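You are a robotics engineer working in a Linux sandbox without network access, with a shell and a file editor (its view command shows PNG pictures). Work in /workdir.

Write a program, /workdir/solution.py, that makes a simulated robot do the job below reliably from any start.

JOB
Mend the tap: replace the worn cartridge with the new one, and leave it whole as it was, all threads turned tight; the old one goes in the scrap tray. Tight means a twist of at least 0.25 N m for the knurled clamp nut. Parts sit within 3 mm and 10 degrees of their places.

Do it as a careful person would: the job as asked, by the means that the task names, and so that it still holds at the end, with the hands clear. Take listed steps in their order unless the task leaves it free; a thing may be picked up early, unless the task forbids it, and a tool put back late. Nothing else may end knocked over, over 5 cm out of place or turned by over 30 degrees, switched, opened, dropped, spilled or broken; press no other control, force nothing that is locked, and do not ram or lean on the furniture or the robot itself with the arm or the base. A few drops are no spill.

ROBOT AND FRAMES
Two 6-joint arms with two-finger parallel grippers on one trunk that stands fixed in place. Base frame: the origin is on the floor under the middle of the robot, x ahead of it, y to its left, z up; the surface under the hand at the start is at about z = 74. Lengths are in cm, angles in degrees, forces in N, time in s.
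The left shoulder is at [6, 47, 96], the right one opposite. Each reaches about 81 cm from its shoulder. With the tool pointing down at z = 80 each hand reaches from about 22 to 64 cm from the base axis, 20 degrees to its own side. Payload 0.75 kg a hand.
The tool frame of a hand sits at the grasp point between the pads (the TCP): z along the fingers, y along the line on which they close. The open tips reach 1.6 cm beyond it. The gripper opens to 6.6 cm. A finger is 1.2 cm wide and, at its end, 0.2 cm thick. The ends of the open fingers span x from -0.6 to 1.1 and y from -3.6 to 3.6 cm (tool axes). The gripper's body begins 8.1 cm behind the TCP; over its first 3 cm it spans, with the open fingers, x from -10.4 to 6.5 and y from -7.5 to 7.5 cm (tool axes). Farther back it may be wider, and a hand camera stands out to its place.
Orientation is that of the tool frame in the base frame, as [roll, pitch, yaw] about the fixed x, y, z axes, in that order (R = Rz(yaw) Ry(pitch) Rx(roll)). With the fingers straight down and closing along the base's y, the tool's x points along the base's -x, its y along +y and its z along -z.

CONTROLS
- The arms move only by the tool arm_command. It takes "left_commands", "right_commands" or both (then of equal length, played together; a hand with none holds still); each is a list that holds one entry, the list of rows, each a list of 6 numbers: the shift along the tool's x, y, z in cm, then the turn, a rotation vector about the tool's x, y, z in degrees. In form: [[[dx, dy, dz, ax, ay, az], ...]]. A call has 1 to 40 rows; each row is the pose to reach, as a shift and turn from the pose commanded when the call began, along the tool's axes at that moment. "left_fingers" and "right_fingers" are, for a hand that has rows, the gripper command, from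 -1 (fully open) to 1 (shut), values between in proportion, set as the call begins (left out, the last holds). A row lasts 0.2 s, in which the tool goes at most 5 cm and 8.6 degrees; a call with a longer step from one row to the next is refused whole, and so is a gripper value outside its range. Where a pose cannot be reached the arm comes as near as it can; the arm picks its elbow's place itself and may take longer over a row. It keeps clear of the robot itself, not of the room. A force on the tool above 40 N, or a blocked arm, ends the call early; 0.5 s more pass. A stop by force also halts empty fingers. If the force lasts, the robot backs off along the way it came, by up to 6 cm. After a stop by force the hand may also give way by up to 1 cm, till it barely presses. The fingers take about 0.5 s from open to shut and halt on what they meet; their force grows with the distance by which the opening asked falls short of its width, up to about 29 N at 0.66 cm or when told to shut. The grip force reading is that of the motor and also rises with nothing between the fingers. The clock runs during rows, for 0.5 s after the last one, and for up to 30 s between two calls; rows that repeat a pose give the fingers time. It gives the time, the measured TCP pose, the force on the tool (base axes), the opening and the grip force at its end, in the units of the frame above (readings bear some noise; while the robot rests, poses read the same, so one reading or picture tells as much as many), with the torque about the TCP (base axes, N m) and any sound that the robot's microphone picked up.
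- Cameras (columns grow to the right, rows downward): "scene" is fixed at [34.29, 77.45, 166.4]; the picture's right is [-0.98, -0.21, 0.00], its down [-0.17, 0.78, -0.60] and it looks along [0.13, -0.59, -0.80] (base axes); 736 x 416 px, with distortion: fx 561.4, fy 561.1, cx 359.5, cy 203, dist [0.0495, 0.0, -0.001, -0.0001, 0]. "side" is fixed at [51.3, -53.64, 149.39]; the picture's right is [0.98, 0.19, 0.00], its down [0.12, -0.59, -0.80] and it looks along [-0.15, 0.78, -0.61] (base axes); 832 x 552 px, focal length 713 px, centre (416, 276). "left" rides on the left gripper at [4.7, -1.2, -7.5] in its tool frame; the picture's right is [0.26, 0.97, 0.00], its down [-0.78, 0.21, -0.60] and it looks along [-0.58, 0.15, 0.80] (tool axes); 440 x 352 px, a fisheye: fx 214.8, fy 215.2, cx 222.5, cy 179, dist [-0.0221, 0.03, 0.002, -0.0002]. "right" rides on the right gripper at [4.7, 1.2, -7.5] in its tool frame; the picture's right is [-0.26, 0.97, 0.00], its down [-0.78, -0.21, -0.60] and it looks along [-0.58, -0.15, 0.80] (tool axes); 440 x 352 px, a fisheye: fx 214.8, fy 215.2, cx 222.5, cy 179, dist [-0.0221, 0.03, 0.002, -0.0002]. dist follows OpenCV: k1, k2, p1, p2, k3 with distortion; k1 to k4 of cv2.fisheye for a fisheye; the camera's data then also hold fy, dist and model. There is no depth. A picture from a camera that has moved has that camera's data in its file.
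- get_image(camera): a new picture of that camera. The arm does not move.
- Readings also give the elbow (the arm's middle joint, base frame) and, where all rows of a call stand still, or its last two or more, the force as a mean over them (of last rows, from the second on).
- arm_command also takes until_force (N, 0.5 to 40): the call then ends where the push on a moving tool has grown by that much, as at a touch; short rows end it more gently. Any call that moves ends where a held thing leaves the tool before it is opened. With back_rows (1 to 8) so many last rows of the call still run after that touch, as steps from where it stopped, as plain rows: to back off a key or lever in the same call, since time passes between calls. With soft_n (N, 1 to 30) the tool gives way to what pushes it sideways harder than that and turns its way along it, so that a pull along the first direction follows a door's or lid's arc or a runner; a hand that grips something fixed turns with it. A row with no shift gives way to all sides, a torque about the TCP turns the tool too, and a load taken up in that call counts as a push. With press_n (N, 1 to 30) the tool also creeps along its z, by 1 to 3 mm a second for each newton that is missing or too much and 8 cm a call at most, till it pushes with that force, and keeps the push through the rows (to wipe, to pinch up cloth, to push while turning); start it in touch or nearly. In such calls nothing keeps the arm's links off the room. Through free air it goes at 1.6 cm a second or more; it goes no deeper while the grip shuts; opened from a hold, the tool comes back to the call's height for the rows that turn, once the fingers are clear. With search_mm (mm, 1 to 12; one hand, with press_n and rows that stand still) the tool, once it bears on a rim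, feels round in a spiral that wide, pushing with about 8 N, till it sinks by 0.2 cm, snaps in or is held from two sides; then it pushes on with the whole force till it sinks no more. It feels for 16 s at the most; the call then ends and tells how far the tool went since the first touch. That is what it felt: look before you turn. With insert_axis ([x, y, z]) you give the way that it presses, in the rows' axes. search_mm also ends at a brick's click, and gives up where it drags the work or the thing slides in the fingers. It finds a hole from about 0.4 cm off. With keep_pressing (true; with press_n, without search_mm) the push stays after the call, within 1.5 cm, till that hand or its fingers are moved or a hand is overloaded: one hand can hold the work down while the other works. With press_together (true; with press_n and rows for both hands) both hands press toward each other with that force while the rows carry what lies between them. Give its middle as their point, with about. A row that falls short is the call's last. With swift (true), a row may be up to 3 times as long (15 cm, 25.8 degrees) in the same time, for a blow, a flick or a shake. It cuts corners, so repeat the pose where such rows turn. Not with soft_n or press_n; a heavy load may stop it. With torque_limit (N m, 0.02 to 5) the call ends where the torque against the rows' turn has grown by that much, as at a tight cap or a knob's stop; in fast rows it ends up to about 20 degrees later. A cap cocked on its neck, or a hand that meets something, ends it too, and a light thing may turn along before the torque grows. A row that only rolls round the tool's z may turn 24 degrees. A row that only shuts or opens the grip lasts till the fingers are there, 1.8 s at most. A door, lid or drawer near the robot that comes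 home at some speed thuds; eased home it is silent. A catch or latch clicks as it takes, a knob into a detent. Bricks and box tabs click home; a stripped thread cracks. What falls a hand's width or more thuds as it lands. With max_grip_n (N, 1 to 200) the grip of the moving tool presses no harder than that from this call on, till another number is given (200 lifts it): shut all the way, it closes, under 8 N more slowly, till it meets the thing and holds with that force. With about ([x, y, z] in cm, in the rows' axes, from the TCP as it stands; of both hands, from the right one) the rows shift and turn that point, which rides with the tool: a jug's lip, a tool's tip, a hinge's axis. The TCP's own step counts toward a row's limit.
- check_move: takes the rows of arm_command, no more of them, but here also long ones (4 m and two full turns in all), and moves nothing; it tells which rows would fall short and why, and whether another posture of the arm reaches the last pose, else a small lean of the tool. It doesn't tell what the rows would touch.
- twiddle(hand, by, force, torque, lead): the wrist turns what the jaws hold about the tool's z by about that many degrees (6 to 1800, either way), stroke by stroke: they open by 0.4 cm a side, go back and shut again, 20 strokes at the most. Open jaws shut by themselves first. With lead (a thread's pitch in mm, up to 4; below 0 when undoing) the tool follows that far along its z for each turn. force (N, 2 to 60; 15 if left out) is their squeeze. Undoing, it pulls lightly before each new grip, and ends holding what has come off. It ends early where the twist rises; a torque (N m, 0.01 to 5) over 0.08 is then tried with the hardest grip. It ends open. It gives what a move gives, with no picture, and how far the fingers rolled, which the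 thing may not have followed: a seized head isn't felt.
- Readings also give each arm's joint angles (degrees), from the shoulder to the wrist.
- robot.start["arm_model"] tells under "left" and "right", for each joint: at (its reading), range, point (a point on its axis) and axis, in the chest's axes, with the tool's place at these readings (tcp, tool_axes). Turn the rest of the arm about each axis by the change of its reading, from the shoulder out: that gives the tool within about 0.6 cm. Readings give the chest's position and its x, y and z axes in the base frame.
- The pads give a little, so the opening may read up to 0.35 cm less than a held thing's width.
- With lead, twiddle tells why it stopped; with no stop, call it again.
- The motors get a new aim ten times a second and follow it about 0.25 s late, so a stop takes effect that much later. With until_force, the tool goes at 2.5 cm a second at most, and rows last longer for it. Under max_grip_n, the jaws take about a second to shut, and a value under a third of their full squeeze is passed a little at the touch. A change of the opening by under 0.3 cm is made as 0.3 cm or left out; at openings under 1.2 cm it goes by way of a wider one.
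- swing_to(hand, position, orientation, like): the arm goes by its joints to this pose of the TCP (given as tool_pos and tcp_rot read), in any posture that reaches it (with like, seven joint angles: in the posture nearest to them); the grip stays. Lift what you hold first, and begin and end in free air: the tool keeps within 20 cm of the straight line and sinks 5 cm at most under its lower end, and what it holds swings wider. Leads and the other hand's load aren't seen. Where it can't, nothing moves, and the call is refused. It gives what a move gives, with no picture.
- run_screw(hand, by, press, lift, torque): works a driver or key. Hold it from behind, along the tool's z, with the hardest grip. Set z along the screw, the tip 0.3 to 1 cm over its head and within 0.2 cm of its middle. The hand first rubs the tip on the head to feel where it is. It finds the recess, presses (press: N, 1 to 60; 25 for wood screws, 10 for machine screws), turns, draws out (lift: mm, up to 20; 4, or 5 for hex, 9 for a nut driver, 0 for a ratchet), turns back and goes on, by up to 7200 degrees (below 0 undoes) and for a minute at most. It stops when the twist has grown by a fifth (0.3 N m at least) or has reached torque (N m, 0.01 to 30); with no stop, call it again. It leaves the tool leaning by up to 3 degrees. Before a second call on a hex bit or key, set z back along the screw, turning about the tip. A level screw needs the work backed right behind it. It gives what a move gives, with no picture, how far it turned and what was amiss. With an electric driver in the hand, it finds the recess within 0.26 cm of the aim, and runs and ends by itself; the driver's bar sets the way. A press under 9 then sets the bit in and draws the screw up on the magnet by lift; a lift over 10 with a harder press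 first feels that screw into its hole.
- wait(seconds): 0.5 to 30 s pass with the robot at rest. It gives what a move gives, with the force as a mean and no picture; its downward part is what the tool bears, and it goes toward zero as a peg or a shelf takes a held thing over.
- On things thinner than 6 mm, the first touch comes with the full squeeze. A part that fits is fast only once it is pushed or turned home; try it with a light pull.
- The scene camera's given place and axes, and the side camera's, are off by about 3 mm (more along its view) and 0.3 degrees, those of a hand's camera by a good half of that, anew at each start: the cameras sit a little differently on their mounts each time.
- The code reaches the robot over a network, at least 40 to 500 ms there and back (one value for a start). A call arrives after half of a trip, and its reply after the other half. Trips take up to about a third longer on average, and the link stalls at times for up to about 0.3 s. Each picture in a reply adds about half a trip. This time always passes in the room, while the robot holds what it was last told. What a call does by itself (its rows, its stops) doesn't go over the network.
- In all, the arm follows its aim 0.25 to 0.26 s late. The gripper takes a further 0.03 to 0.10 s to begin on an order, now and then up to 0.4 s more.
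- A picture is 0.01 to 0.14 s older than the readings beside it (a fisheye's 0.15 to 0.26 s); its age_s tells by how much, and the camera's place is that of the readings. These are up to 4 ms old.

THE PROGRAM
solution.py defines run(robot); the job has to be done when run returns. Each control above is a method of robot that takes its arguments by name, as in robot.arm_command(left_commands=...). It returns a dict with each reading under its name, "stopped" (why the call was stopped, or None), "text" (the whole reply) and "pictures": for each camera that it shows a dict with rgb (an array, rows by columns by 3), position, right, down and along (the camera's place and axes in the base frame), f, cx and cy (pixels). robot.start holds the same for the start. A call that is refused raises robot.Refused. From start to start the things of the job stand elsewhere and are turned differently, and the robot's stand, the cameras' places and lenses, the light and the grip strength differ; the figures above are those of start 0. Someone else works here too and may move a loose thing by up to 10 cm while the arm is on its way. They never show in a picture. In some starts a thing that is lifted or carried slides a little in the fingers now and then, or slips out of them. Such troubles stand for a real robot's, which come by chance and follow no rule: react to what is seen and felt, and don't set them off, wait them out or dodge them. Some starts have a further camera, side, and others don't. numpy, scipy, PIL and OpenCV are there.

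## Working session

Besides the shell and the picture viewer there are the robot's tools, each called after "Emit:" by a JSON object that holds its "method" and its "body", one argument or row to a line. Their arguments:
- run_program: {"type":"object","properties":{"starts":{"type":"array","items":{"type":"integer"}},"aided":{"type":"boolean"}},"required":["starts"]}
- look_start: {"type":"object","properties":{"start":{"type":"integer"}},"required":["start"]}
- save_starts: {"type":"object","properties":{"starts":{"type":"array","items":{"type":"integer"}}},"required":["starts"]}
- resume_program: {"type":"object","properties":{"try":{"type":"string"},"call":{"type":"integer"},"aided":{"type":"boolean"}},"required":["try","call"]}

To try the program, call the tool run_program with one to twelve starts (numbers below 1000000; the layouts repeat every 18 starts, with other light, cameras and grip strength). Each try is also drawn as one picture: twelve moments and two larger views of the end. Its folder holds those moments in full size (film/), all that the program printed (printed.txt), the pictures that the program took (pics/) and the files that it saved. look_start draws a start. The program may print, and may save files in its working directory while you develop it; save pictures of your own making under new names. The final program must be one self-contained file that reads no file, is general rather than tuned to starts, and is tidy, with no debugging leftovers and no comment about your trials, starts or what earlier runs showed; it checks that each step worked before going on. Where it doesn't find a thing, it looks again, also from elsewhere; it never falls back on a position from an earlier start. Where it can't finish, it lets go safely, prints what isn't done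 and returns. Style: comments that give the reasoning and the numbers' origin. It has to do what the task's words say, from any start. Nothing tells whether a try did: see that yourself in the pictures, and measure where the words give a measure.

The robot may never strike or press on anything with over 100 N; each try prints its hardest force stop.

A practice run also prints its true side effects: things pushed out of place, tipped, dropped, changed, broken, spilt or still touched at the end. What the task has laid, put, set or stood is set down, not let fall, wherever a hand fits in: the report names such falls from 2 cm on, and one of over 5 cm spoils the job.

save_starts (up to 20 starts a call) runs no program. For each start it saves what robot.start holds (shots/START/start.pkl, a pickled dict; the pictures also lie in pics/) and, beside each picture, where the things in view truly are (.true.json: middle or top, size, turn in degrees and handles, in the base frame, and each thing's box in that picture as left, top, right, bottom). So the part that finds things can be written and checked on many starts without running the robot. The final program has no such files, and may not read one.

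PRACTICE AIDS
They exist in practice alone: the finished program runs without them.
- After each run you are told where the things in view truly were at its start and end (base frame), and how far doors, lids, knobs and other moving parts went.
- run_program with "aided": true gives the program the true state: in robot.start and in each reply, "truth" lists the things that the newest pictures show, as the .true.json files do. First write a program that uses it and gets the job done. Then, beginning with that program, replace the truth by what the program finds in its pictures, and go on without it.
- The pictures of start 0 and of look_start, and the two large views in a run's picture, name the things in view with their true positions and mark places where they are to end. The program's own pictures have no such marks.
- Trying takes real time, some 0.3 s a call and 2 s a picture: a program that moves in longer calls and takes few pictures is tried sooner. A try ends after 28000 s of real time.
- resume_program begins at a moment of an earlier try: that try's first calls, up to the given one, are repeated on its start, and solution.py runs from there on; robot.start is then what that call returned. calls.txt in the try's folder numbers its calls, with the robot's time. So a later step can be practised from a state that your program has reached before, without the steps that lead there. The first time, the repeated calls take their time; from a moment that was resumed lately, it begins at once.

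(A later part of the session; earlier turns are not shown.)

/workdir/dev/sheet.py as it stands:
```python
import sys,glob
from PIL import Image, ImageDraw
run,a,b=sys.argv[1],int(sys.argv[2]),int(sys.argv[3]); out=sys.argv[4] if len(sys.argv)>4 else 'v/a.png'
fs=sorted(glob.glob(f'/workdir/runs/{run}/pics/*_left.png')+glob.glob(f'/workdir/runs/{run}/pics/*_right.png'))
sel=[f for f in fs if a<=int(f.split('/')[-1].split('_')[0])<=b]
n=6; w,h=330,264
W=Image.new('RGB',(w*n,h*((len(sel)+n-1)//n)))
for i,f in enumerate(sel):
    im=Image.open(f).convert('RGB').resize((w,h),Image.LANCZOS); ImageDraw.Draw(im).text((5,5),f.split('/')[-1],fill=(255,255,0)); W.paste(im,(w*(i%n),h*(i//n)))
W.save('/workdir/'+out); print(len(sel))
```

View /workdir/runs/052_start116/film.png

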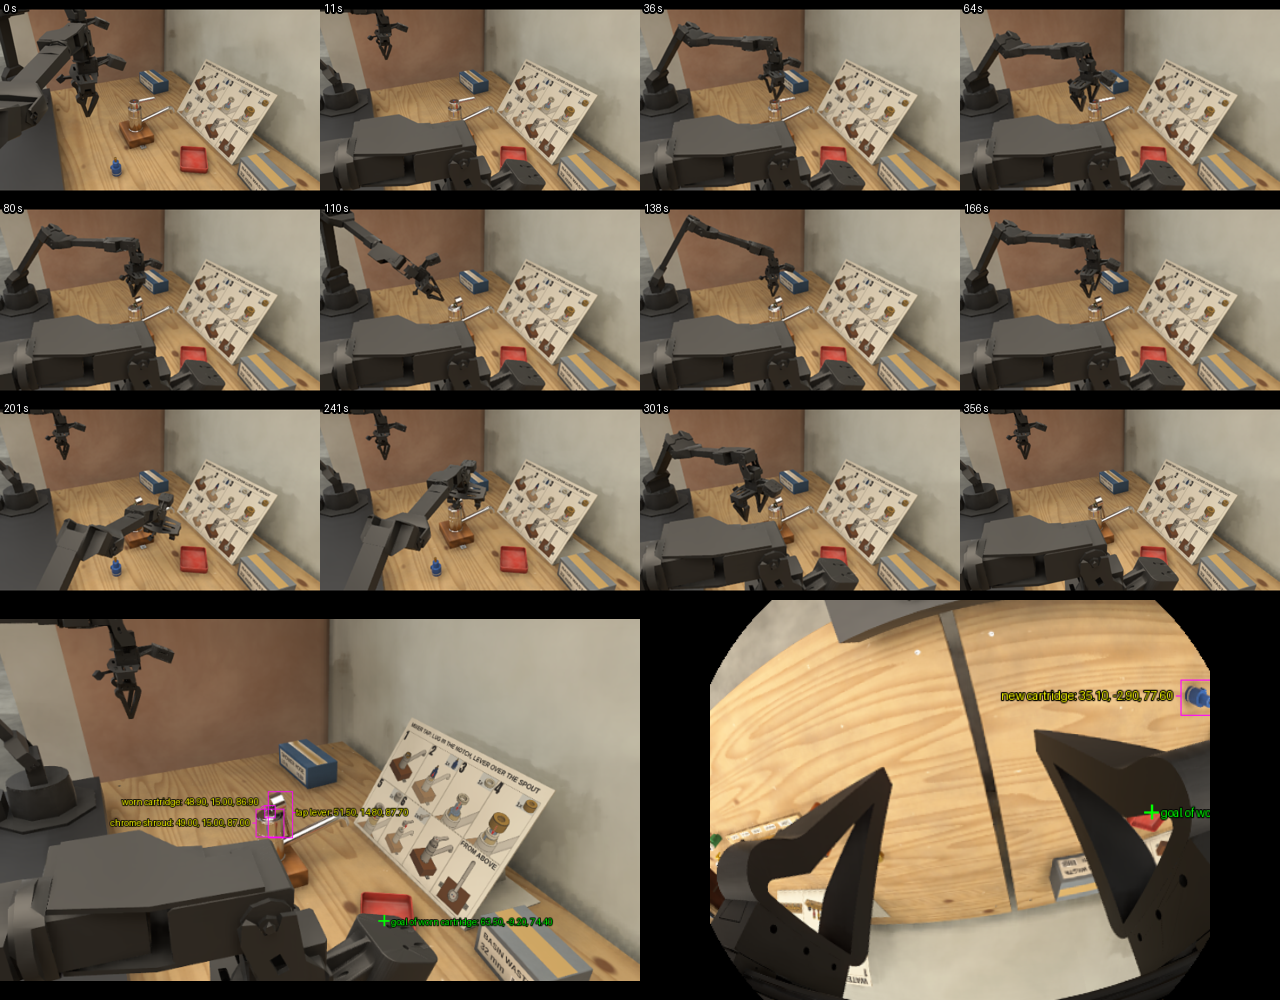

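```bash
cd /workdir && sed -n 28,62p runs/052_start116/calls.txt | cut -c1-260; ls runs/052_start116/film; cd dev && python sheet.py 052_start116 35 90
```

```text
28 72.7 s arm_command
29 73.8 s arm_command
30 74.8 s arm_command
31 75.8 s arm_command
32 77.0 s arm_command
33 80.0 s arm_command
34 80.8 s swing_to
35 81.9 s arm_command
36 83.3 s arm_command
37 84.4 s arm_command
38 84.5 s get_image
39 93.1 s arm_command
40 93.2 s get_image
41 101.8 s arm_command
42 101.9 s get_image
43 109.9 s arm_command
44 112.8 s arm_command
45 112.9 s get_image
46 116.2 s arm_command
47 122.0 s arm_command
48 122.1 s get_image
49 127.5 s arm_command
50 129.9 s arm_command
51 130.0 s get_image
52 133.7 s arm_command
53 135.8 s arm_command
54 138.2 s arm_command
55 138.3 s get_image
56 141.5 s arm_command
57 143.7 s arm_command
58 146.1 s arm_command
59 146.2 s get_image
60 149.4 s arm_command
61 155.7 s arm_command
62 158.1 s arm_command
00_0s.png
01_11s.png
02_36s.png
03_64s.png
04_80s.png
05_110s.png
06_138s.png
07_166s.png
08_201s.png
09_241s.png
10_301s.png
11_356s.png
11
```

```bash
cd /workdir && cat src/h_job.py
```

```text
# ---------------------------------------------------------------------------------------------
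# The job
# ---------------------------------------------------------------------------------------------

class Job:
    HOVER = 6.0         # cm over a grasp: the fingertips clear every part, and the camera sees it
    SEEN = 0.5          # the share of a part's contours that counts as seeing it
    HELD = 0.4          # the same between the fingers, which hide some of them
    SURE = 0.7          # the share that no chance fit gets
    MOVED = 11.0        # cm: somebody may move a loose thing by 10
    ASIDE = np.array([-8.0, 18.0, 0.0])     # from the tap to where the left hand best puts things down
    MEETING = np.array([35.0, 0.0, 98.0])   # where the hands meet: midway, short of the tap

    def __init__(self, robot):
        self.robot, self.bench = robot, Bench()
        self.left, self.right = Hand(robot, "left", self.bench), Hand(robot, "right", self.bench)
        self.scene = View(robot.start["pictures"]["scene"])
        # The hands and their leans, in the order of choice; leaning ahead lengthens the reach.
        self.ways = [(self.left, 0)] + [(hand, lean) for lean in (15, 25, 33, 42, 0, -15)
                                        for hand in (self.left, self.right)]
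        self.lever, self.shroud, self.nut, self.ring = Lever(), Shroud(), Nut(), Ring()
        self.worn, self.new = WornCartridge(), NewCartridge()
        self.parts = [self.lever, self.shroud, self.nut, self.ring, self.worn, self.new]
        self.tap = self.tray = None
        self.taken = []     # places on the bench that turned out not to be bare

    # -- finding things -----------------------------------------------------------------------

    def overview(self):
        """A new picture of the fixed camera, in the map's frame, with the arms out of the way."""
        for hand in (self.right, self.left):
            hand.park()
        picture = self.robot.get_image(camera="scene")["pictures"]["scene"]
        return View(picture).placed(self.scene.p, self.scene.R)

    def survey(self):
        """Map the bench, and measure the tap's axis and the direction of its lever."""
        hand, views = self.left, [self.overview(), self.scene]
        block = next((b for b in map(find_block, views) if b is not None), None)
        if block is None:
            raise Trouble("the tap was not found")
        self.bench.hide_tap(block, 4.5)
        for view in views:
            self.bench.add(view)
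        top, sights = at_height(block, LEVER_TOP), {}
        # Looking to the right, the hand has the most wood in common with the fixed camera.  The
        # last picture extends the map to the left, where the parts will stand.
        for yaw, offset in ((-90, 5.5 * UP), (-170, 3.5 * UP), (-90, 3.5 * UP), (0, 3.5 * UP),
                            (90, 3.5 * UP), (0, self.ASIDE + 4.5 * UP)):
            hand.travel(top + offset, tool_rot(yaw))
            view = hand.look()
            if hand.score < hand.MATCHED:
                continue
            dots = find_dots(view, top, 1 if sights else 5) if apart(hand.p, top) < 5 else None
            if dots is not None:
                top, sights[len(self.bench.views)] = view.hit(dots, LEVER_TOP).mean(0), dots
                self.bench.hide_tap(top, 3.5)
            self.bench.add(view)
        self.bench.adjust()
        # Only the sights count that agree with most of the others.
        places = {i: self.bench.views[i].hit(dots, LEVER_TOP) for i, dots in sights.items()}
        sights = {i: dots for i, dots in sights.items()
                  if np.abs(places[i] - np.median(list(places.values()), axis=0)).max() < 0.6}
        if len(sights) < 3:
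            raise Trouble("the tap's lever was not found")
        origins, to_red, to_blue = np.moveaxis(
            [(self.bench.views[i].p, *self.bench.views[i].rays(dots)) for i, dots in sights.items()], 1, 0)
        red, blue = meet(origins, to_red), meet(origins, to_blue)
        top = (red + blue) / 2
        self.tap, self.lever.aim = at_height(top, BENCH_Z), bearing(blue - red) - 90
        # The fixed camera's distance is known to 1 % only; the tap's height sets the scale.
        self.rescale((LEVER_TOP - BENCH_Z) / (top[2] - BENCH_Z))
        hand.matched_at = None
        for part in self.parts[:5]:
            part.foot = at_height(self.tap, part.seat_z)
        self.lever.R = turn(UP * self.lever.aim)
        self.tray = self.scan(find_tray, self.scene, "scrap tray")
        self.new.foot = self.scan(find_blue, self.scene, self.new.name)

    def rescale(self, factor):
        """Stretch the map about the tap's foot, and with it the measured poses of the cameras."""
        self.bench.rescale(factor, self.tap)
        self.scene, hand = self.bench.views[0], self.left
        shift = (factor - 1) * (hand.p + hand.R @ hand.mount - self.tap)
        hand.shift = hand.shift + shift
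        return shift

    def gauge(self, part):
        """Correct the map's scale and the tap's axis by a part that was just seen sitting as built.

        Its size in the picture gives its height to 0.05 cm, the lever's dots to 0.1 only; so it
        counts for 70 %.
        """
        camera_z = (self.left.p + self.left.R @ self.left.mount)[2]
        part.foot = part.foot + self.rescale(1 - 0.7 * part.over_seat() / (camera_z - BENCH_Z))
        self.tap = at_height(0.3 * self.tap + 0.7 * part.foot, BENCH_Z)

    def lookouts(self, centre):
        """Pictures from travelling height, round a place; each with the middle of what it shows."""
        for offset in sorted(itertools.product((0, -12, 12), (0, -14, 14)), key=np.count_nonzero):
            place = at_height(centre[:2] + offset, Hand.TRAVEL_Z)
            hand = self.left if place[1] > -5 else self.right
            R = tool_rot(hand.azimuth(place))
            place = hand.overhead(at_height((max(place[0], 28), place[1]), 0), R)
            self.use(hand).travel(place, R)
            yield hand.look(), at_height(place + 4 * heading(hand.azimuth(place)), BENCH_Z)

    def scan(self, finder, view, name):
        """Find a coloured thing in the fixed camera's picture, or else with the hands' cameras."""
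        middle = np.array([48.0, 0.0, BENCH_Z])
        views = itertools.chain([view], (seen for seen, _ in self.lookouts(middle)))
        for place in (finder(view, middle, 32) for view in views):
            if place is not None:
                return place
        raise Trouble(f"the {name} was not found")

    def follow_tray(self, view):
        """Note where the tray is now, for somebody may have moved it.

        The worn cartridge, which is in front of it, is left out: it has the colour of wood.
        """
        worn = [(self.worn.foot + z * self.worn.R[:, 2], 2.3) for z in (0.5, 2, 3.5, 5)]
        tray = find_tray(view, self.tray, self.MOVED, worn)
        self.tray = self.scan(find_tray, self.overview(), "scrap tray") if tray is None else tray

    def is_taken(self, place, part):
        """Whether another part is at this place: two cannot be in one."""
        return any(apart(place, other.foot) < 3 for other in self.parts if other is not part)

    def stands(self, view, part, near, reach, floor=0.0):
        """Whether a picture shows the part standing near a place; if so, its pose is noted."""
        near = at_height(near, BENCH_Z + floor)
        seen, foot, R = part.fit(view, near, upright(part.R), reach, 0.15, 1.5)
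        # Over a wide area chance fits score up to 0.65.
        if seen <= (self.SEEN if reach < 3 else 0.66) or self.is_taken(foot, part):
            return False
        # Seen aslant, a cartridge that lies is much like one that stands.
        if part.matt and seen < self.SURE and part.fit_lying(view, near, reach + 3)[0] > seen:
            return False
        part.foot, part.R = foot, upright(R)
        return True

    def sits(self, view, part, slack=1):
        """Whether a picture shows the part on the tap; if so, its pose is noted."""
        seen, foot, R = part.fit(view, at_height(self.tap, part.foot[2]), upright(part.R),
                                 0.3 * slack, 1.2 * slack, 2 * slack)
        fits = [(seen, foot, upright(R))]
        # One that has fallen back, or that the nut has dragged up, may hang askew on the stem.
        # That has to fit clearly better.
        if (part.mishaps or slack > 1 or part is self.ring and self.nut.mishaps) and seen < self.SURE:
            middle = at_height(self.tap, part.seat_z + part.half + 2)
            for R in (turn(tilt * heading(a)) for tilt in (18, 35) for a in range(0, 360, 30)):
                seen, foot, R = part.fit(view, middle - part.half * R[:, 2], R, 1.8, 1.5, 10)
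                fits += [(seen - 0.25, foot, R)] * int(angle_between(R[:, 2], UP) > 10)
        seen, foot, R = max(fits, key=lambda found: found[0])
        if seen > self.SEEN:
            part.foot, part.R = foot, R
        return seen > self.SEEN

    def look_down_on(self, place, z, wrists=(0, 90, 160)):
        """A picture with the left camera, which is 4.8 cm off the tool's axis, over a place."""
        hand = self.use(self.left)
        for wrist in wrists:
            R = tool_rot(hand.azimuth(place) + wrist)
            p = at_height(place - 0.85 * R @ hand.mount, z)
            if hand.reaches(p, R):
                break
        hand.travel(p, R)
        return hand.look()

    def read_notch(self):
        """Measure the direction of the gap in the empty seat's brass rim.

        Glare can hide much of the brass, so pictures from several sides that agree count together.
        """
        readings = []
        for wrists in ((0, 90, 160), (-90, -160), (160,), (90, 160), (-160,)):
            view = self.look_down_on(self.tap, 92, wrists)
            middle, seen = find_collar(view, self.tap)
            if seen > 0.3:
                readings.append(find_mark(view, middle, 1.94, 0.9))
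                alike = [(clarity, notch) for notch, clarity in readings
                         if abs(wrap(notch - readings[-1][0])) < 5]
                if np.prod([clarity for clarity, _ in alike]) > 4:
                    self.new.aim = max(alike)[1]
                    return
        raise Trouble("the notch for the cartridge's lug was not found")

    def find_again(self, view, part, reach):
        """Note where a picture shows a part that was left standing; somebody may have moved it."""
        if not any(self.stands(view, part, part.foot, slack) for slack in (reach, self.MOVED)):
            raise Mishap(f"the {part.name} does not stand where it was")

    def read_lug(self):
        """Measure the direction of the new cartridge's lug, which stands out seen from above."""
        new = self.new
        # The first picture may only serve to aim the second; the others are from other sides.
        for wrists in [(0, 90, 160)] * 2 + [(-90, -160), (90, 160), (160,)]:
            view = self.look_down_on(new.foot, BENCH_Z + 9.5, wrists)
            self.find_again(view, new, 1.5)
            if apart(view.p, new.foot) < 1.8:
                lug, clarity = find_mark(view, new.foot + 3.2 * UP, 1.92, 0.75)
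                if clarity > 5:
                    new.R, new.lug_read_at = turn(UP * lug), new.foot
                    return
        raise Trouble("the new cartridge's lug was not found")

    # -- choosing hands and places ------------------------------------------------------------

    def use(self, hand):
        """Get the other arm out of this one's way."""
        (self.right if hand is self.left else self.left).park()
        return hand

    def spout(self):
        """Points along the top of the spout, which rises to 12.3 cm at 16 from the tap's axis."""
        return [self.tap + 7.5 * UP + d * (heading(self.lever.aim) + 0.3 * UP) for d in range(4, 19)]

    def is_clear(self, hand, part, p, R):
        """Whether a hand reaches a pose from above, clear of the bench, the tap and the cartridges."""
        rims = [(2.75, COLLAR_Z)] + [(radius, other.seat_z + top) for other in self.parts
                                     if other.on_tap() and other is not part
                                     for radius, _, top in other.drums]
        points = [at_height(self.tap + r * heading(a), z) for r, z in rims for a in range(0, 360, 45)]
        points += [other.foot + 7.3 * UP for other in (self.worn, self.new) if other is not part]
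        q = (np.array(points + self.spout())[:, None] - np.outer(range(0, 13, 2), UP) - p) @ R
        # The body spans x from -10.4 to 6.5 and y from -7.5 to 7.5, from 8.1 behind the tool point.
        body, fingers = ([-10.4, -7.5, -np.inf], [6.5, 7.5, -8.1]), ([-1, -5, -8.1], [1.5, 5, 1.6])
        gap = min(np.linalg.norm(np.maximum(0, np.maximum(low - q, q - high)), axis=2).min()
                  for low, high in (body, fingers))
        lowest = min((p + R @ [x, y, -8.1])[2] for x in (-10.4, 6.5) for y in (-7.5, 7.5))
        # The wrist meets the trunk 22.5 cm from the robot's middle, and its own arm's base at 20.
        wrist = p - 20 * R[:, 2]
        return (hand.reaches(p + self.HOVER * UP, R) and min(gap, lowest - BENCH_Z) > 0.8
                and apart(wrist, (0, 0)) > 24.5 and apart(wrist, hand.shoulder) > 22)

    def serves(self, hand, lean, part, place):
        """Whether a hand that leans so far can take a part that stands here."""
        R = tool_rot(hand.facing(place, lean), lean)
        return self.is_clear(hand, part, part.grasp_point(at_height(place, BENCH_Z), R), R)

    def way(self, part, *places):
        """The best hand and lean that serve all these places, or else the first of them."""
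        for wanted, (hand, lean) in itertools.product((places, places[:1]), self.ways):
            if all(self.serves(hand, lean, part, place) for place in wanted):
                return hand, lean
        raise Trouble(f"the {part.name} is, or has to go, out of reach")

    def others(self, part):
        """The places that the other parts take up on the bench."""
        return [other.middle() + span * other.R[:, 0] for other in self.parts if other is not part
                for span in other.spans if not other.on_tap()]

    def has_room(self, part, place, radius):
        """Whether the bench is bare round a place, and stays well clear of the other things."""
        return (apart(place, self.tray) > radius + 7 and self.bench.is_bare(place, radius)
                and all(apart(place, other) > radius + 4.5 for other in self.others(part) + self.taken))

    def is_free(self, part, place, blade, slack=0.0):
        """Whether a part, with `blade` as its x axis, and a hand on it have room here.

        The gripper's body stands out by 12.8 cm, the tap's by 2.75.
        """
        return apart(place, self.tap) > 16 - slack and all(
            self.has_room(part, place + span * blade, 5 - span / 3 - slack) for span in part.spans)

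    def is_handy(self, place, slack=0.0):
< truncated lines 270-547 >
..., lean and yaw for a part that may stand close to something."""
        ways = [(hand, tool_rot(yaw, lean), lean, yaw)
                for hand, lean in sorted(self.ways, key=lambda way: way[0] is self.right)
                for yaw in hand.yaws(part.foot, lean)]
        hand, _, _, lean, yaw = self.roomiest(
            part, [(hand, part.grasp_point(part.foot, R), R, *rest) for hand, R, *rest in ways])
        return hand, lean, yaw

    def take_lying(self, hand, part, fingers, side):
        """Grip a lying part across its axis, and lift it."""
        for reach in (6, 2):
            p, R = part.grasp_across(fingers, side)
            self.use(hand).travel(p + self.HOVER * UP, R)
            seen, foot, lie = part.fit_lying(hand.look(), part.middle(), reach)
            if seen < self.SEEN or angle_between(lie[:, 2], part.R[:, 2]) > 30:
                raise Mishap(f"the {part.name} has moved")
            part.foot, part.R = foot, lie
        # Wide open, the lower of two leaning fingers would meet the bench.
        hand.open(min(part.width + 2.3, hand.OPEN))
        if not hand.descend(*part.grasp_across(fingers, side)):
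            hand.relax()
            raise Mishap(f"something was in the way to the {part.name}")
        if not part.width - 0.35 < hand.shut() < 2 * part.drums[0][0] + 0.5:
            raise Mishap(f"the {part.name} was not gripped")
        hand.hold(part)
        hand.lift(hand.p[2] + 4)

    def stand_up(self, part):
        """Stand a part that lies on its side on its foot again.

        So near the bench the hand cannot turn from upright to level, but it can from 35 degrees
        one way to 55 the other.  For that the part is first laid where the gripper's body has
        room behind it, pointing 45 degrees off the arm's line, clear of the wrist's dead point.
        """
        self.bench.add(self.overview())     # where it stood before, the bench is bare now
        ways = [(hand, tool_rot(yaw, lean)[:, 2], np.sign(heading(hand.azimuth(part.foot)) @ part.R[:, 2]))
                for hand, lean in self.ways for yaw in hand.yaws(part.foot, lean)]
        hand, _, _, fingers, side = self.roomiest(
            part, [(hand, *part.grasp_across(*way), *way) for hand, *way in ways])
        self.take_lying(hand, part, fingers, side)
        hand.lean = 0

        def laying(place, yaw):
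            foot = at_height(place + part.waist * heading(yaw), part.lying_z + 2)
            return hand.carrying_to(foot, yaw + 180 * (side > 0), -heading(yaw))

        def suits(raiser, place, yaw):
            return (self.is_clear(raiser, part, place + 1.5 * UP, tool_rot(yaw + 180, -35))
                    and self.is_clear(raiser, part, place + (part.waist + 0.5) * UP, tool_rot(yaw, 55))
                    and self.is_clear(hand, part, *laying(place, yaw))
                    and self.has_room(part, place - 8 * heading(yaw), 7))
        raiser, place, yaw = next((raiser, place, raiser.azimuth(place) + off)
                                  for place in self.spots(part, part.foot)
                                  if apart(place, self.tap) > 16 and self.has_room(part, place, 5)
                                  for raiser in (self.left, self.right) for off in (-45, 45)
                                  if suits(raiser, place, raiser.azimuth(place) + off))
        hand.travel(*laying(place, yaw))
        self.lower(hand, part.lying_z)
        hand.open(min(part.width + 2.3, hand.OPEN))
        hand.lift(hand.p[2] + 4)
        hand.open()
        self.take_lying(raiser, part, tool_rot(yaw, 35)[:, 2], 1)
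        raiser.lean = 55
        raiser.travel(*raiser.carrying_to(place + 2.5 * UP, yaw))
        self.lower(raiser, BENCH_Z)
        part.foot, part.R = at_height(part.foot, BENCH_Z), upright(part.R)
        raiser.open()
        raiser.lift(raiser.p[2] + self.HOVER)

    def turn_over(self, part):
        """The left hand holds a part out level, and the right takes it by its other end.

        The left's fingers close level and the right's upright, so they pass each other.  The two
        hands meet at 20 degrees: leaning so, the right then reaches a place that the left does too.
        """
        giver, taker, lean = self.pick_up(part), self.right, 20
        giver.hold_out(self.MEETING, 90 + lean / 2, lean / 2 - 90)
        giver.look()
        taker.hold_out(self.MEETING + [-2, -13, 3], -lean / 2, 90 - lean / 2)
        turned, level = copy.copy(part), taker.R
        turned.inverted, (foot, R) = not part.inverted, part.other_end(*giver.load())

        def grasp(gap):
            tool = swing(heading(lean / 2 - 90), R[:, 2]) @ level
            return turned.grasp_point(foot, tool, R[:, 2]) + gap * R[:, 2], tool
        # Level cameras see little of the bench, so the part is measured anew from ever nearer.
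        # It is fitted in a frame in which it stands upright.
        for gap, slack in ((8, 3.5), (5, 1), (3.5, 0.6)):
            for _ in range(2):
                taker.correct(*grasp(gap))
            view, frame = taker.look(), swing(R[:, 2], UP)
            view.tint()
            seen, at, lie = turned.fit(view.placed(frame @ (view.p - foot), frame @ view.R),
                                       np.zeros(3), frame @ R, slack, slack / 2, 3 * slack)
            if seen < self.HELD:
                raise Mishap(f"the right hand does not see the {part.name}")
            foot, R = foot + frame.T @ at, frame.T @ lie
        for gap in (2.8, 2.1, 1.4, 0.7, 0, 0):
            taker.correct(*grasp(gap))
        if abs(taker.shut(part.squeeze) - part.width) > 0.3:
            raise Mishap(f"the right hand did not get hold of the {part.name}")
        giver.open()
        part.foot, part.R, part.inverted, taker.lean = foot, R, turned.inverted, lean
        taker.hold(part)
        for hand in (giver, taker):
            hand.withdraw()
        self.stand_aside(self.use(taker), self.MEETING)

    def retrieve(self, part):
        """Find a part that may have fallen, and get it to stand upright on a handy place."""
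        for _ in range(6):
            self.seek(part)
            if part is self.worn and apart(part.middle(), self.tray) < 4:
                return
            if part.lies():
                self.stand_up(part)
            elif not (self.is_handy(part.foot, 1) and self.is_free(part, part.foot, part.R[:, 0], 1)):
                self.stand_aside(self.pick_up(part, cramped=True), self.tap + self.ASIDE)
            elif part.inverted:
                self.turn_over(part)
            else:
                return
        raise Trouble(f"the {part.name} could not be set upright")

    # -- the nut ------------------------------------------------------------------------------

    def reach_round_nut(self, wrist):
        """Bring the open fingers round the nut, on its axis, with the wrist at one end of its range."""
        hand, nut = self.left, self.nut
        p = at_height(self.tap, nut.foot[2] + nut.grip)
        hand.roll(wrist - hand.wrist)
        hand.look()
        R = tool_rot(hand.azimuth(self.tap) + wrist)
        hand.move(p + 3.5 * UP, R)
        if not hand.descend(p, R):
            raise Mishap("something was in the way to the clamp nut")

    def unscrew(self):
        """Turn the nut in strokes of 320 degrees till it follows a light pull.

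        After a mishap it may only lie on its thread, so it is pulled from the start.
        """
        hand, nut = self.left, self.nut
        rise = nut.PITCH * 320 / 360
        self.reach_round_nut(-160)
        for stroke in range(1, 10):
            if abs(hand.shut() - nut.width) > 0.3:
                raise Mishap("the clamp nut was not gripped")
            if stroke > 1 or not nut.mishaps:
                hand.roll(320, rise)
            if stroke * rise > nut.THREAD or nut.mishaps:
                nut.foot = at_height(self.tap, nut.seat_z + nut.THREAD)
                hand.lean = 0
                hand.hold(nut)
                hand.press(8, 2.0, way=UP)      # on its thread it gives by under 0.1 cm
                if hand.load()[0][2] > nut.seat_z + nut.THREAD + 0.35 and self.draw_off(nut):
                    return
            hand.open()
            hand.roll(-160 - hand.wrist)
        raise Trouble("the clamp nut does not come off")

    def screw_on(self):
        """Run the nut down with a light grip, which slips at the end; then tighten it by degrees."""
        hand, nut = self.left, self.nut
        self.reach_round_nut(160)
        for _ in range(9):
            hand.shut(15)
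            hand.roll(-160 - hand.wrist, -nut.PITCH * 320 / 360, pace=15, torque_limit=0.2)
            if hand.stopped and hand.wrist > -130:
                hand.relax()
                if self.tighten():
                    break
            hand.open()
            hand.roll(160 - hand.wrist)
        else:
            raise Mishap("the clamp nut does not get tight")
        hand.relax()
        hand.open()

    def tighten(self):
        """Add to the twist till it reads 0.5 N m: the 0.25 asked, the wrist's friction and a margin."""
        hand, start = self.left, self.left.wrist
        hand.shut()
        for _ in range(20):
            if hand.moment[2] > 0.5:
                return True
            if hand.wrist < start - 25:
                break
            # The wrist's twist grows by 0.17 N m for each degree that its command leads.
            hand.roll(-np.clip((0.6 - hand.moment[2]) / 0.17, 1, 3))
        return False

    # -- the steps ----------------------------------------------------------------------------

    def recover(self, part):
        """After a mishap, get the part to stand on the bench or sit on the tap, and know where."""
        self.new.lug_read_at = None
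        part.mishaps += 1
        for hand in sorted((self.left, self.right), key=lambda hand: bool(hand.grasp)):
            if hand.grasp and angle_between(hand.R[:, 2], -hand.load()[1][:, 2]) < 60:
                hand.withdraw()
                if apart(hand.p, self.tap) < 2:
                    self.draw_off(part)
                self.stand_aside(self.use(hand), self.tap + self.ASIDE)
            elif np.linalg.norm(hand.p - hand.home) > 5:
                hand.let_go()
        if apart(part.foot, self.tap) < 2 and part.on_tap():
            part.foot, part.R = at_height(self.tap, part.seat_z + 0.7), upright(part.R)
        else:
            part.foot = at_height(part.foot, BENCH_Z)
            self.retrieve(part)

    def persist(self, step, part):
        """Do a step; after a mishap, begin it again from where the part has got to."""
        for attempt in range(8):
            try:
                if attempt:
                    self.recover(part)
                return step(part)
            except Mishap as mishap:
                print(f"{mishap}; trying again")
        raise Trouble(f"the {part.name} could not be handled")

    def remove(self, part):
        """Get a part to stand left of the tap; the bench to its right is needed for the cartridges."""
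        if part.on_tap():
            self.take_off(part)
            self.stand_aside(self.left, self.tap + self.ASIDE)
        elif part.foot[1] < self.tap[1]:
            self.stand_aside(self.pick_up(part), self.tap + self.ASIDE)

    def scrap(self, worn):
        """Take the worn cartridge to the tray, changing the grip on the way if the tray is far."""
        if apart(worn.middle(), self.tray) < 4:
            return      # it has slipped into the tray, where it may as well lie
        hand = self.left if worn.on_tap() else None
        if hand:
            self.take_off(worn)
        for _ in range(6):
            hand = hand or self.pick_up(worn, self.tray)
            if not self.serves(hand, hand.lean, worn, self.tray):
                self.stand_aside(hand, (self.tap + self.tray) / 2, self.way(worn, self.tray))
                hand = None
                continue
            yaw, was = hand.facing(self.tray, hand.lean), self.tray
            self.follow_tray(self.carry(hand, at_height(self.tray, BENCH_Z + self.HOVER), yaw))
            if apart(self.tray, was) < 2.5:
                self.follow_tray(self.set_down(hand, self.tray, yaw, floor=0.4))
                if apart(self.tray, worn.foot) < 3.5:       # the tray is 10 cm wide, the cartridge 3.5
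                    return
                hand = None
        raise Trouble("the worn cartridge did not get to the tray")

    def fit(self, part):
        """Put a part on the tap; one that the left hand cannot take upright is brought nearer first."""
        if part.on_tap():
            self.remove(part)
        if part is self.nut and part.mishaps:
            self.persist(self.resettle, self.ring)
        hand = self.pick_up(part)
        for _ in range(4):
            if (hand, hand.lean) == (self.left, 0):
                break
            self.stand_aside(hand, (self.tap + part.foot) / 2)
            hand = self.pick_up(part, self.tap + self.ASIDE)
        else:
            raise Trouble(f"the {part.name} could not be brought to the left hand")
        self.put_on(part)
        if part is self.nut:
            self.check_seat(part, part.sunk)
            self.screw_on()
        self.check_seat(part, part.height_error)

    def resettle(self, ring):
        """See that the loose ring still sits right: the nut may have dragged it up as it came off."""
        if ring.on_tap():
            self.approach_on_tap(ring)
        if not (ring.on_tap() and ring.sits_right(ring.height_error)):
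            self.fit(ring)

    def steps(self):
        """The job, as (what is still to do, how)."""
        yield "finding the tap", self.survey
        for part in (self.lever, self.shroud, self.nut, self.ring):
            yield f"taking off the {part.name}", functools.partial(self.persist, self.remove, part)
        yield "scrapping the worn cartridge", functools.partial(self.persist, self.scrap, self.worn)
        yield "finding the notch", self.read_notch
        for part in (self.new, self.ring, self.nut, self.shroud, self.lever):
            yield f"fitting the {part.name}", functools.partial(self.persist, self.fit, part)

    def leave(self):
        """Put down what a hand still holds, and get the hands clear."""
        for hand in sorted((self.left, self.right), key=lambda hand: bool(hand.part)):
            for act in (hand.let_go, hand.park):
                with contextlib.suppress(Trouble, self.robot.Refused):
                    act()


def run(robot):
    job = Job(robot)
    steps = list(job.steps())
    for done, (_, step) in enumerate(steps):
        try:
            step()
        except Exception as trouble:        # whatever it is, the hands still have to let go safely
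            print(f"Stopped: {trouble}.  Not done: {', '.join(name for name, _ in steps[done:])}.")
            break
    else:
        print("The tap is mended, and the worn cartridge is in the scrap tray.")
    job.leave()
```

```bash
cd /workdir && sed -n 268,548p src/h_job.py
```

```text
    def is_handy(self, place, slack=0.0):
        """Whether the left hand gets over a place upright, at travelling height."""
        return 24 - slack < apart(place, self.left.shoulder) < 54 + slack

    def spots(self, part, near):
        """Places all over the bench: the handy ones first, and of like ones the nearest."""
        places = [np.array([x, y, BENCH_Z]) for x in range(28, 60, 2) for y in range(-36, 64, 2)]
        yield from sorted(places, key=lambda place: (not self.is_handy(place), apart(place, near)))
        raise Trouble(f"there is no room for the {part.name}")

    # -- taking and putting down --------------------------------------------------------------

    def grip(self, hand, part, R, lean=0):
        """Come down on a part from just over it, and shut the fingers."""
        if not hand.descend(part.grasp_point(part.foot, R, part.R[:, 2]), R):
            hand.relax()
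            raise Mishap(f"something was in the way to the {part.name}")
        # Fingers that shut on a part that somebody has just moved would knock it over.
        if not part.on_tap():
            seen, _, _ = part.fit(hand.look(), part.foot, part.R, 0.3, 0.15, 1.5)
            if seen < self.HELD:
                raise Mishap(f"the {part.name} is not between the fingers")
        if abs(hand.shut(part.squeeze) - part.width) > 0.3:
            raise Mishap(f"the {part.name} was not gripped")
        # Closing brings the part to the middle between the fingers.
        closing = hand.R[:, 1]
        part.foot = part.foot - closing * (closing @ (part.foot + part.grip * part.R[:, 2] - hand.p))
        hand.lean = lean
        hand.hold(part)

    def yaw_at_tap(self, part):
        """The hand's yaw for pulling a part off or pushing it home.

        Under load the soft arm strays along its reach.  Fingers that close along that line keep
        the part from twisting out of them; only the lever has to be held across its blade.
        """
        return self.lever.aim if part is self.lever else self.left.azimuth(self.tap) + 90

    def draw_off(self, part):
        """Pull the held part up off the tap; a push fit takes up to 25 N."""
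        hand = self.left
        for _ in range(4):
            hand.press(30, 2.0, way=UP)
            if hand.load()[0][2] > part.seat_z + part.entry + 0.3:
                return True
        return False

    def approach_on_tap(self, part):
        """Bring the open hand over a part on the tap, and see that it is there."""
        hand, R = self.use(self.left), tool_rot(self.yaw_at_tap(part))
        for height, slack in ((4.0, 1), (6.0, 1), (7.0, 2)):
            hand.travel(part.grasp_point(part.foot, R) + height * UP, R)
            if self.sits(hand.look(), part, slack):
                if abs(R[:, 1] @ part.R[:, 2]) < 0.1:
                    return R
                # The fingers have to close along the line about which the part is tilted.
                azimuth = hand.azimuth(self.tap)
                R = tool_rot(azimuth + wrap(2 * (bearing(part.R[:, 2]) - azimuth)) / 2)
        part.foot = self.tap
        raise Mishap(f"the {part.name} is not on the tap")

    def take_off(self, part):
        """Take a part off the tap, and keep it in the left hand."""
        R = self.approach_on_tap(part)
        # As built, these two sit true; they are seen from the pose that puts parts back.
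        if part in (self.shroud, self.nut) and not part.mishaps:
            self.gauge(part)
        over_seat = part.over_seat()
        if part is self.nut and over_seat < part.sunk + part.height_error and not part.is_askew():
            return self.unscrew()
        if over_seat < part.height_error + 0.15 and not part.is_askew():
            part.foot = at_height(self.tap, part.seat_z)
        self.grip(self.left, part, R)
        if not self.draw_off(part):
            raise Mishap(f"the {part.name} does not come off")

    def grip_for(self, part, *places):
        """The hand, lean and yaw for picking a part up to take it to these places."""
        hand, lean = self.way(part, part.foot, *places)
        azimuth = hand.facing(part.foot, lean)
        if (hand, lean) != (self.left, 0) or part.aim is None:
            return hand, lean, azimuth
        if part is self.new and (part.lug_read_at is None or apart(part.lug_read_at, part.foot) > 0.8):
            self.read_lug()
        # As the hand will stand at the tap, so far as the wrist turns (175 degrees either way).
        # A lever that is to be turned over is gripped along its blade; the other hand grips across.
        yaw = bearing(part.R[:, 0]) - part.aim + self.yaw_at_tap(part) + 90 * part.inverted
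        return hand, lean, azimuth + np.clip(wrap(yaw - azimuth), -165, 165)

    def pick_up(self, part, *places, cramped=False):
        """Pick a part up from the bench.  It is looked at first, for it may have been moved."""
        for _ in range(6):
            hand, lean, yaw = self.cramped_grip(part) if cramped else self.grip_for(part, *places)
            R, was = tool_rot(yaw, lean), (part.foot, part.R)
            self.use(hand).travel(part.grasp_point(part.foot, R) + self.HOVER * UP, R)
            self.find_again(hand.look(), part, 2)
            if (apart(part.foot, was[0]) < (0.8 if cramped or part is self.new and lean == 0 else 2)
                    and angle_between(part.R[:, 0], was[1][:, 0]) < 8):
                self.grip(hand, part, R, lean)
                hand.lift(hand.p[2] + 4)
                return hand
        raise Trouble(f"the {part.name} could not be picked up")

    def carry(self, hand, foot, yaw):
        """Bring the held part upright to a place, and look how it sits in the fingers there."""
        part = hand.part
        hand.travel(*hand.carrying_to(foot, yaw))
        view, (foot, R) = hand.look(), hand.load()
        # The pose noted at the grasp is good to 2 mm; only a clearly better fit shows a slide,
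        # or that the part has swivelled between the pads.  A cartridge's many edges invite chance fits.
        fits = [(0.0, *part.fit(view, foot, R, 0.25, 0.3, 1.5)),
                (0.1, *part.fit(view, foot, R, 1.0, 1.5, 6))]
        if fits[1][1] < self.SURE:
            pads = hand.p + hand.R @ PADS
            for swivel in (turn(angle * hand.R[:, 1]) for angle in (-30, -15, 15, 30)):
                lower = pads + swivel @ (foot - R[:, 2] - pads)
                fits.append((0.3 if part.matt else 0.15, *part.fit(view, lower, swivel @ R, 1.0, 1.5, 8)))
        _, seen, *pose = max(fits, key=lambda found: found[1] - found[0])
        part.foot, part.R = pose if seen > self.HELD else (foot, R)
        hand.hold(part)
        return view

    def lower(self, hand, z):
        """Lower the held part till it bears, which should be with its foot at this height."""
        for _ in range(3):
            before = hand.p[2]
            hand.press(3, 3.2)
            if hand.load()[0][2] < z + 0.25 or hand.p[2] > before - 0.1:
                break
        hand.part.foot, hand.part.R = hand.load()

    def set_down(self, hand, place, yaw, floor=0.0):
        """Lower the held part onto a place, let go, and see that it stands."""
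        part = hand.part
        hand.travel(*hand.carrying_to(at_height(place, BENCH_Z + floor + 1.8), yaw))
        self.lower(hand, BENCH_Z + floor)
        # If it bears too early, it has either slid down between the fingers or met something;
        # the tray's rim and the parts are all over 2 cm high.
        if part.foot[2] > BENCH_Z + floor + 1.6 and not self.stands(hand.look(), part, place, 1, floor):
            self.taken.append(place)
            raise Mishap(f"something was in the way of the {part.name}")
        hand.open()
        hand.lift(hand.p[2] + self.HOVER)
        view = hand.look()
        if not self.stands(view, part, part.foot, 2, floor):
            raise Mishap(f"the {part.name} does not stand where it was put")
        return view

    def stand_aside(self, hand, near, *ways):
        """Stand the held part on a free place that the left hand and these other ways serve."""
        part, ways = hand.part, [(hand, hand.lean), *ways]
        for place in self.spots(part, near):
            yaw, left = hand.facing(place, hand.lean), (self.left, 0 if self.is_handy(place) else 33)
            if part is self.lever and (hand, hand.lean) == (self.left, 0):
                yaw = hand.yaw_for(0)
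            if not (self.is_free(part, place, tool_rot(yaw, hand.lean) @ hand.grasp[1][:, 0])
                    and all(self.serves(*way, part, place) for way in (left, *ways))):
                continue
            # From 3 cm beyond it, the camera sees the place in the rows above the held part.
            view = self.carry(hand, hand.overhead(place + 3 * heading(yaw), tool_rot(yaw, hand.lean))
                              - part.grip * UP, yaw)
            if not self.bench.shows_taken(view, place, view.project(part.foot + 2.2 * hand.R[:, 0])[1]):
                return self.set_down(hand, place, yaw)
            self.taken.append(place)

    def put_on(self, part):
        """Lower the held part onto the tap and push it home, feeling for the way in if it catches."""
        hand = self.left

        def pose(over_seat):
            yaw = self.yaw_at_tap(part) if part.aim is None else hand.yaw_for(part.aim)
            return hand.carrying_to(at_height(self.tap, part.seat_z + over_seat), yaw), yaw

        def over_seat():
            return hand.load()[0][2] - part.seat_z
        self.carry(hand, at_height(self.tap, part.seat_z + part.entry + 4), pose(0)[1])
        if part.is_askew():
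            raise Mishap(f"the {part.name} has swivelled in the fingers")
        # On a steady way down the joints' friction is steady too, and the corrections settle.
        for above in (2.6, 1.8, 1.1, 0.7, 0.5, 0.35, 0.2):
            hand.correct(*pose(part.entry + above)[0])
            if above < 1 and apart(hand.load()[0], self.tap) < 0.08:
                break
        hand.press(4, 0.8 + part.entry / 1.6)
        for _ in range(2):      # past one edge, it may catch on the next
            if over_seat() > part.sunk:
                hand.press(7, 0.4, search_mm=4)
        if over_seat() > part.sunk:
            raise Mishap(f"the {part.name} did not find its way in")
        # Push fits take up to 25 N.  A push that is not straight jams, so the hand gives way sideways.
        # At 30 N the arm bends by 0.2 cm, so a part that is home reads that much under its seat.
        if part.tight_fit:
            hand.press(15, 2.0, soft_n=3)
            for _ in range(3):
                before = over_seat()
                hand.press(30, 2.6, soft_n=3)
                if over_seat() < -0.3 or before - 0.15 < over_seat() < 0.2:
                    break
            if over_seat() > 0.4:
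                raise Mishap(f"the {part.name} does not go home")
        part.foot, part.R = hand.load()
        hand.open()

    def check_seat(self, part, most):
        """Back off, and see that the part sits at most so far over its seat, the right way round."""
        self.left.lift(self.left.p[2] + 4.5)
        if not (self.sits(self.left.look(), part) and part.sits_right(most)):
            self.approach_on_tap(part)      # a second look, before undoing anything
            if not part.sits_right(most):
                raise Mishap(f"the {part.name} does not sit right")

    # -- a part that has fallen ---------------------------------------------------------------

    def peer_at(self, place, part):
        """A picture of a place on the bench: from close by, or else from travelling height."""
        for distance, (hand, lean) in itertools.product((9, 14, 21), self.ways):
            R = tool_rot(hand.facing(place, lean), lean)
            p = at_height(place, BENCH_Z + 1) - distance * R[:, 2]
            if self.is_clear(hand, part, p - self.HOVER * UP * (distance > 20), R):
                self.use(hand).travel(p, R)
                return hand.look()
        return None

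    def clues(self, part):
        """Where a lost part may be: where it was, where the bench has changed, and all round."""
        was, others = part.middle(), self.others(part)
        yield was
        changes = find_changes(self.scene, self.overview())
        yield from [place for place in changes if apart(place, self.tap) > 4
                    and all(apart(place, other) > 2.5 for other in others)][:4]
        known = [(place, 3) for place in others + self.spout()] + [(self.tray, 7), (self.tap, 7)]
        for view, middle in self.lookouts(was):
            places = self.bench.strangers(view, known)
            yield from [place for place in places if apart(place, middle) < self.MOVED + 2][:3]

    def seek(self, part):
        """Find a part on the bench, whichever way up.  Only a picture aimed at it counts."""
        found, tried = [], []
        for place in self.clues(part):
            if any(apart(place, other) < 2.5 for other in tried):
                continue
            tried.append(place)
            for reach in (6, 2.5, 2.5):
                view = self.peer_at(place, part)
                seen, foot, R, inverted = part.identify(view, place, reach) if view else [0] * 4
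                if seen < self.SEEN - 0.1 or self.is_taken(foot, part):
                    break
                aimed_at, place = place, foot + part.half * R[:, 2]
                if apart(place, aimed_at) < 1.5:
                    found.append((seen, foot, R, inverted))
                    break
            if found and found[-1][0] > self.SEEN + 0.13:
                break
        seen, *pose = max(found, key=lambda fit: fit[0], default=[0])
        if seen < self.SEEN + 0.07:     # within 1.5 cm of the aim, chance fits stay under that
            raise Trouble(f"the {part.name} was not found")
        part.foot, part.R, part.inverted = pose

    def roomiest(self, part, grasps):
        """Of some grasps (hand, p, R, ...), a clear one with the most room for the fingertips.

        What the map does not show as wood is taken to be as high as the tap's block, 3 cm.
        Each further mishap with the part leads to the next of those that are equally good.
        """
        def room(grasp):
            _, p, R, *_ = grasp
            tips = p + np.r_[Hand.FINGERTIP, Hand.FINGERTIP * [1, -1, 1]] @ R.T
            return sum((tip[2] > BENCH_Z + 3.2 or self.bench.is_bare(tip, 0.5))
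                       and all(apart(tip, thing) > 2.7 for thing in things) for tip in tips)
        things = self.others(part) + [part.foot + span * part.R[:, 0] for span in part.spans[1:]]
        clear = [grasp for grasp in grasps if self.is_clear(grasp[0], part, *grasp[1:3])]
        if not clear:
            raise Trouble(f"the {part.name} has fallen out of reach")
        rooms = [room(grasp) for grasp in clear]
        best = [grasp for grasp, count in zip(clear, rooms) if count == max(rooms)]
        return best[(part.mishaps - 1) % len(best)]

    def cramped_grip(self, part):
        """The hand, lean and yaw for a part that may stand close to something."""
        ways = [(hand, tool_rot(yaw, lean), lean, yaw)
```

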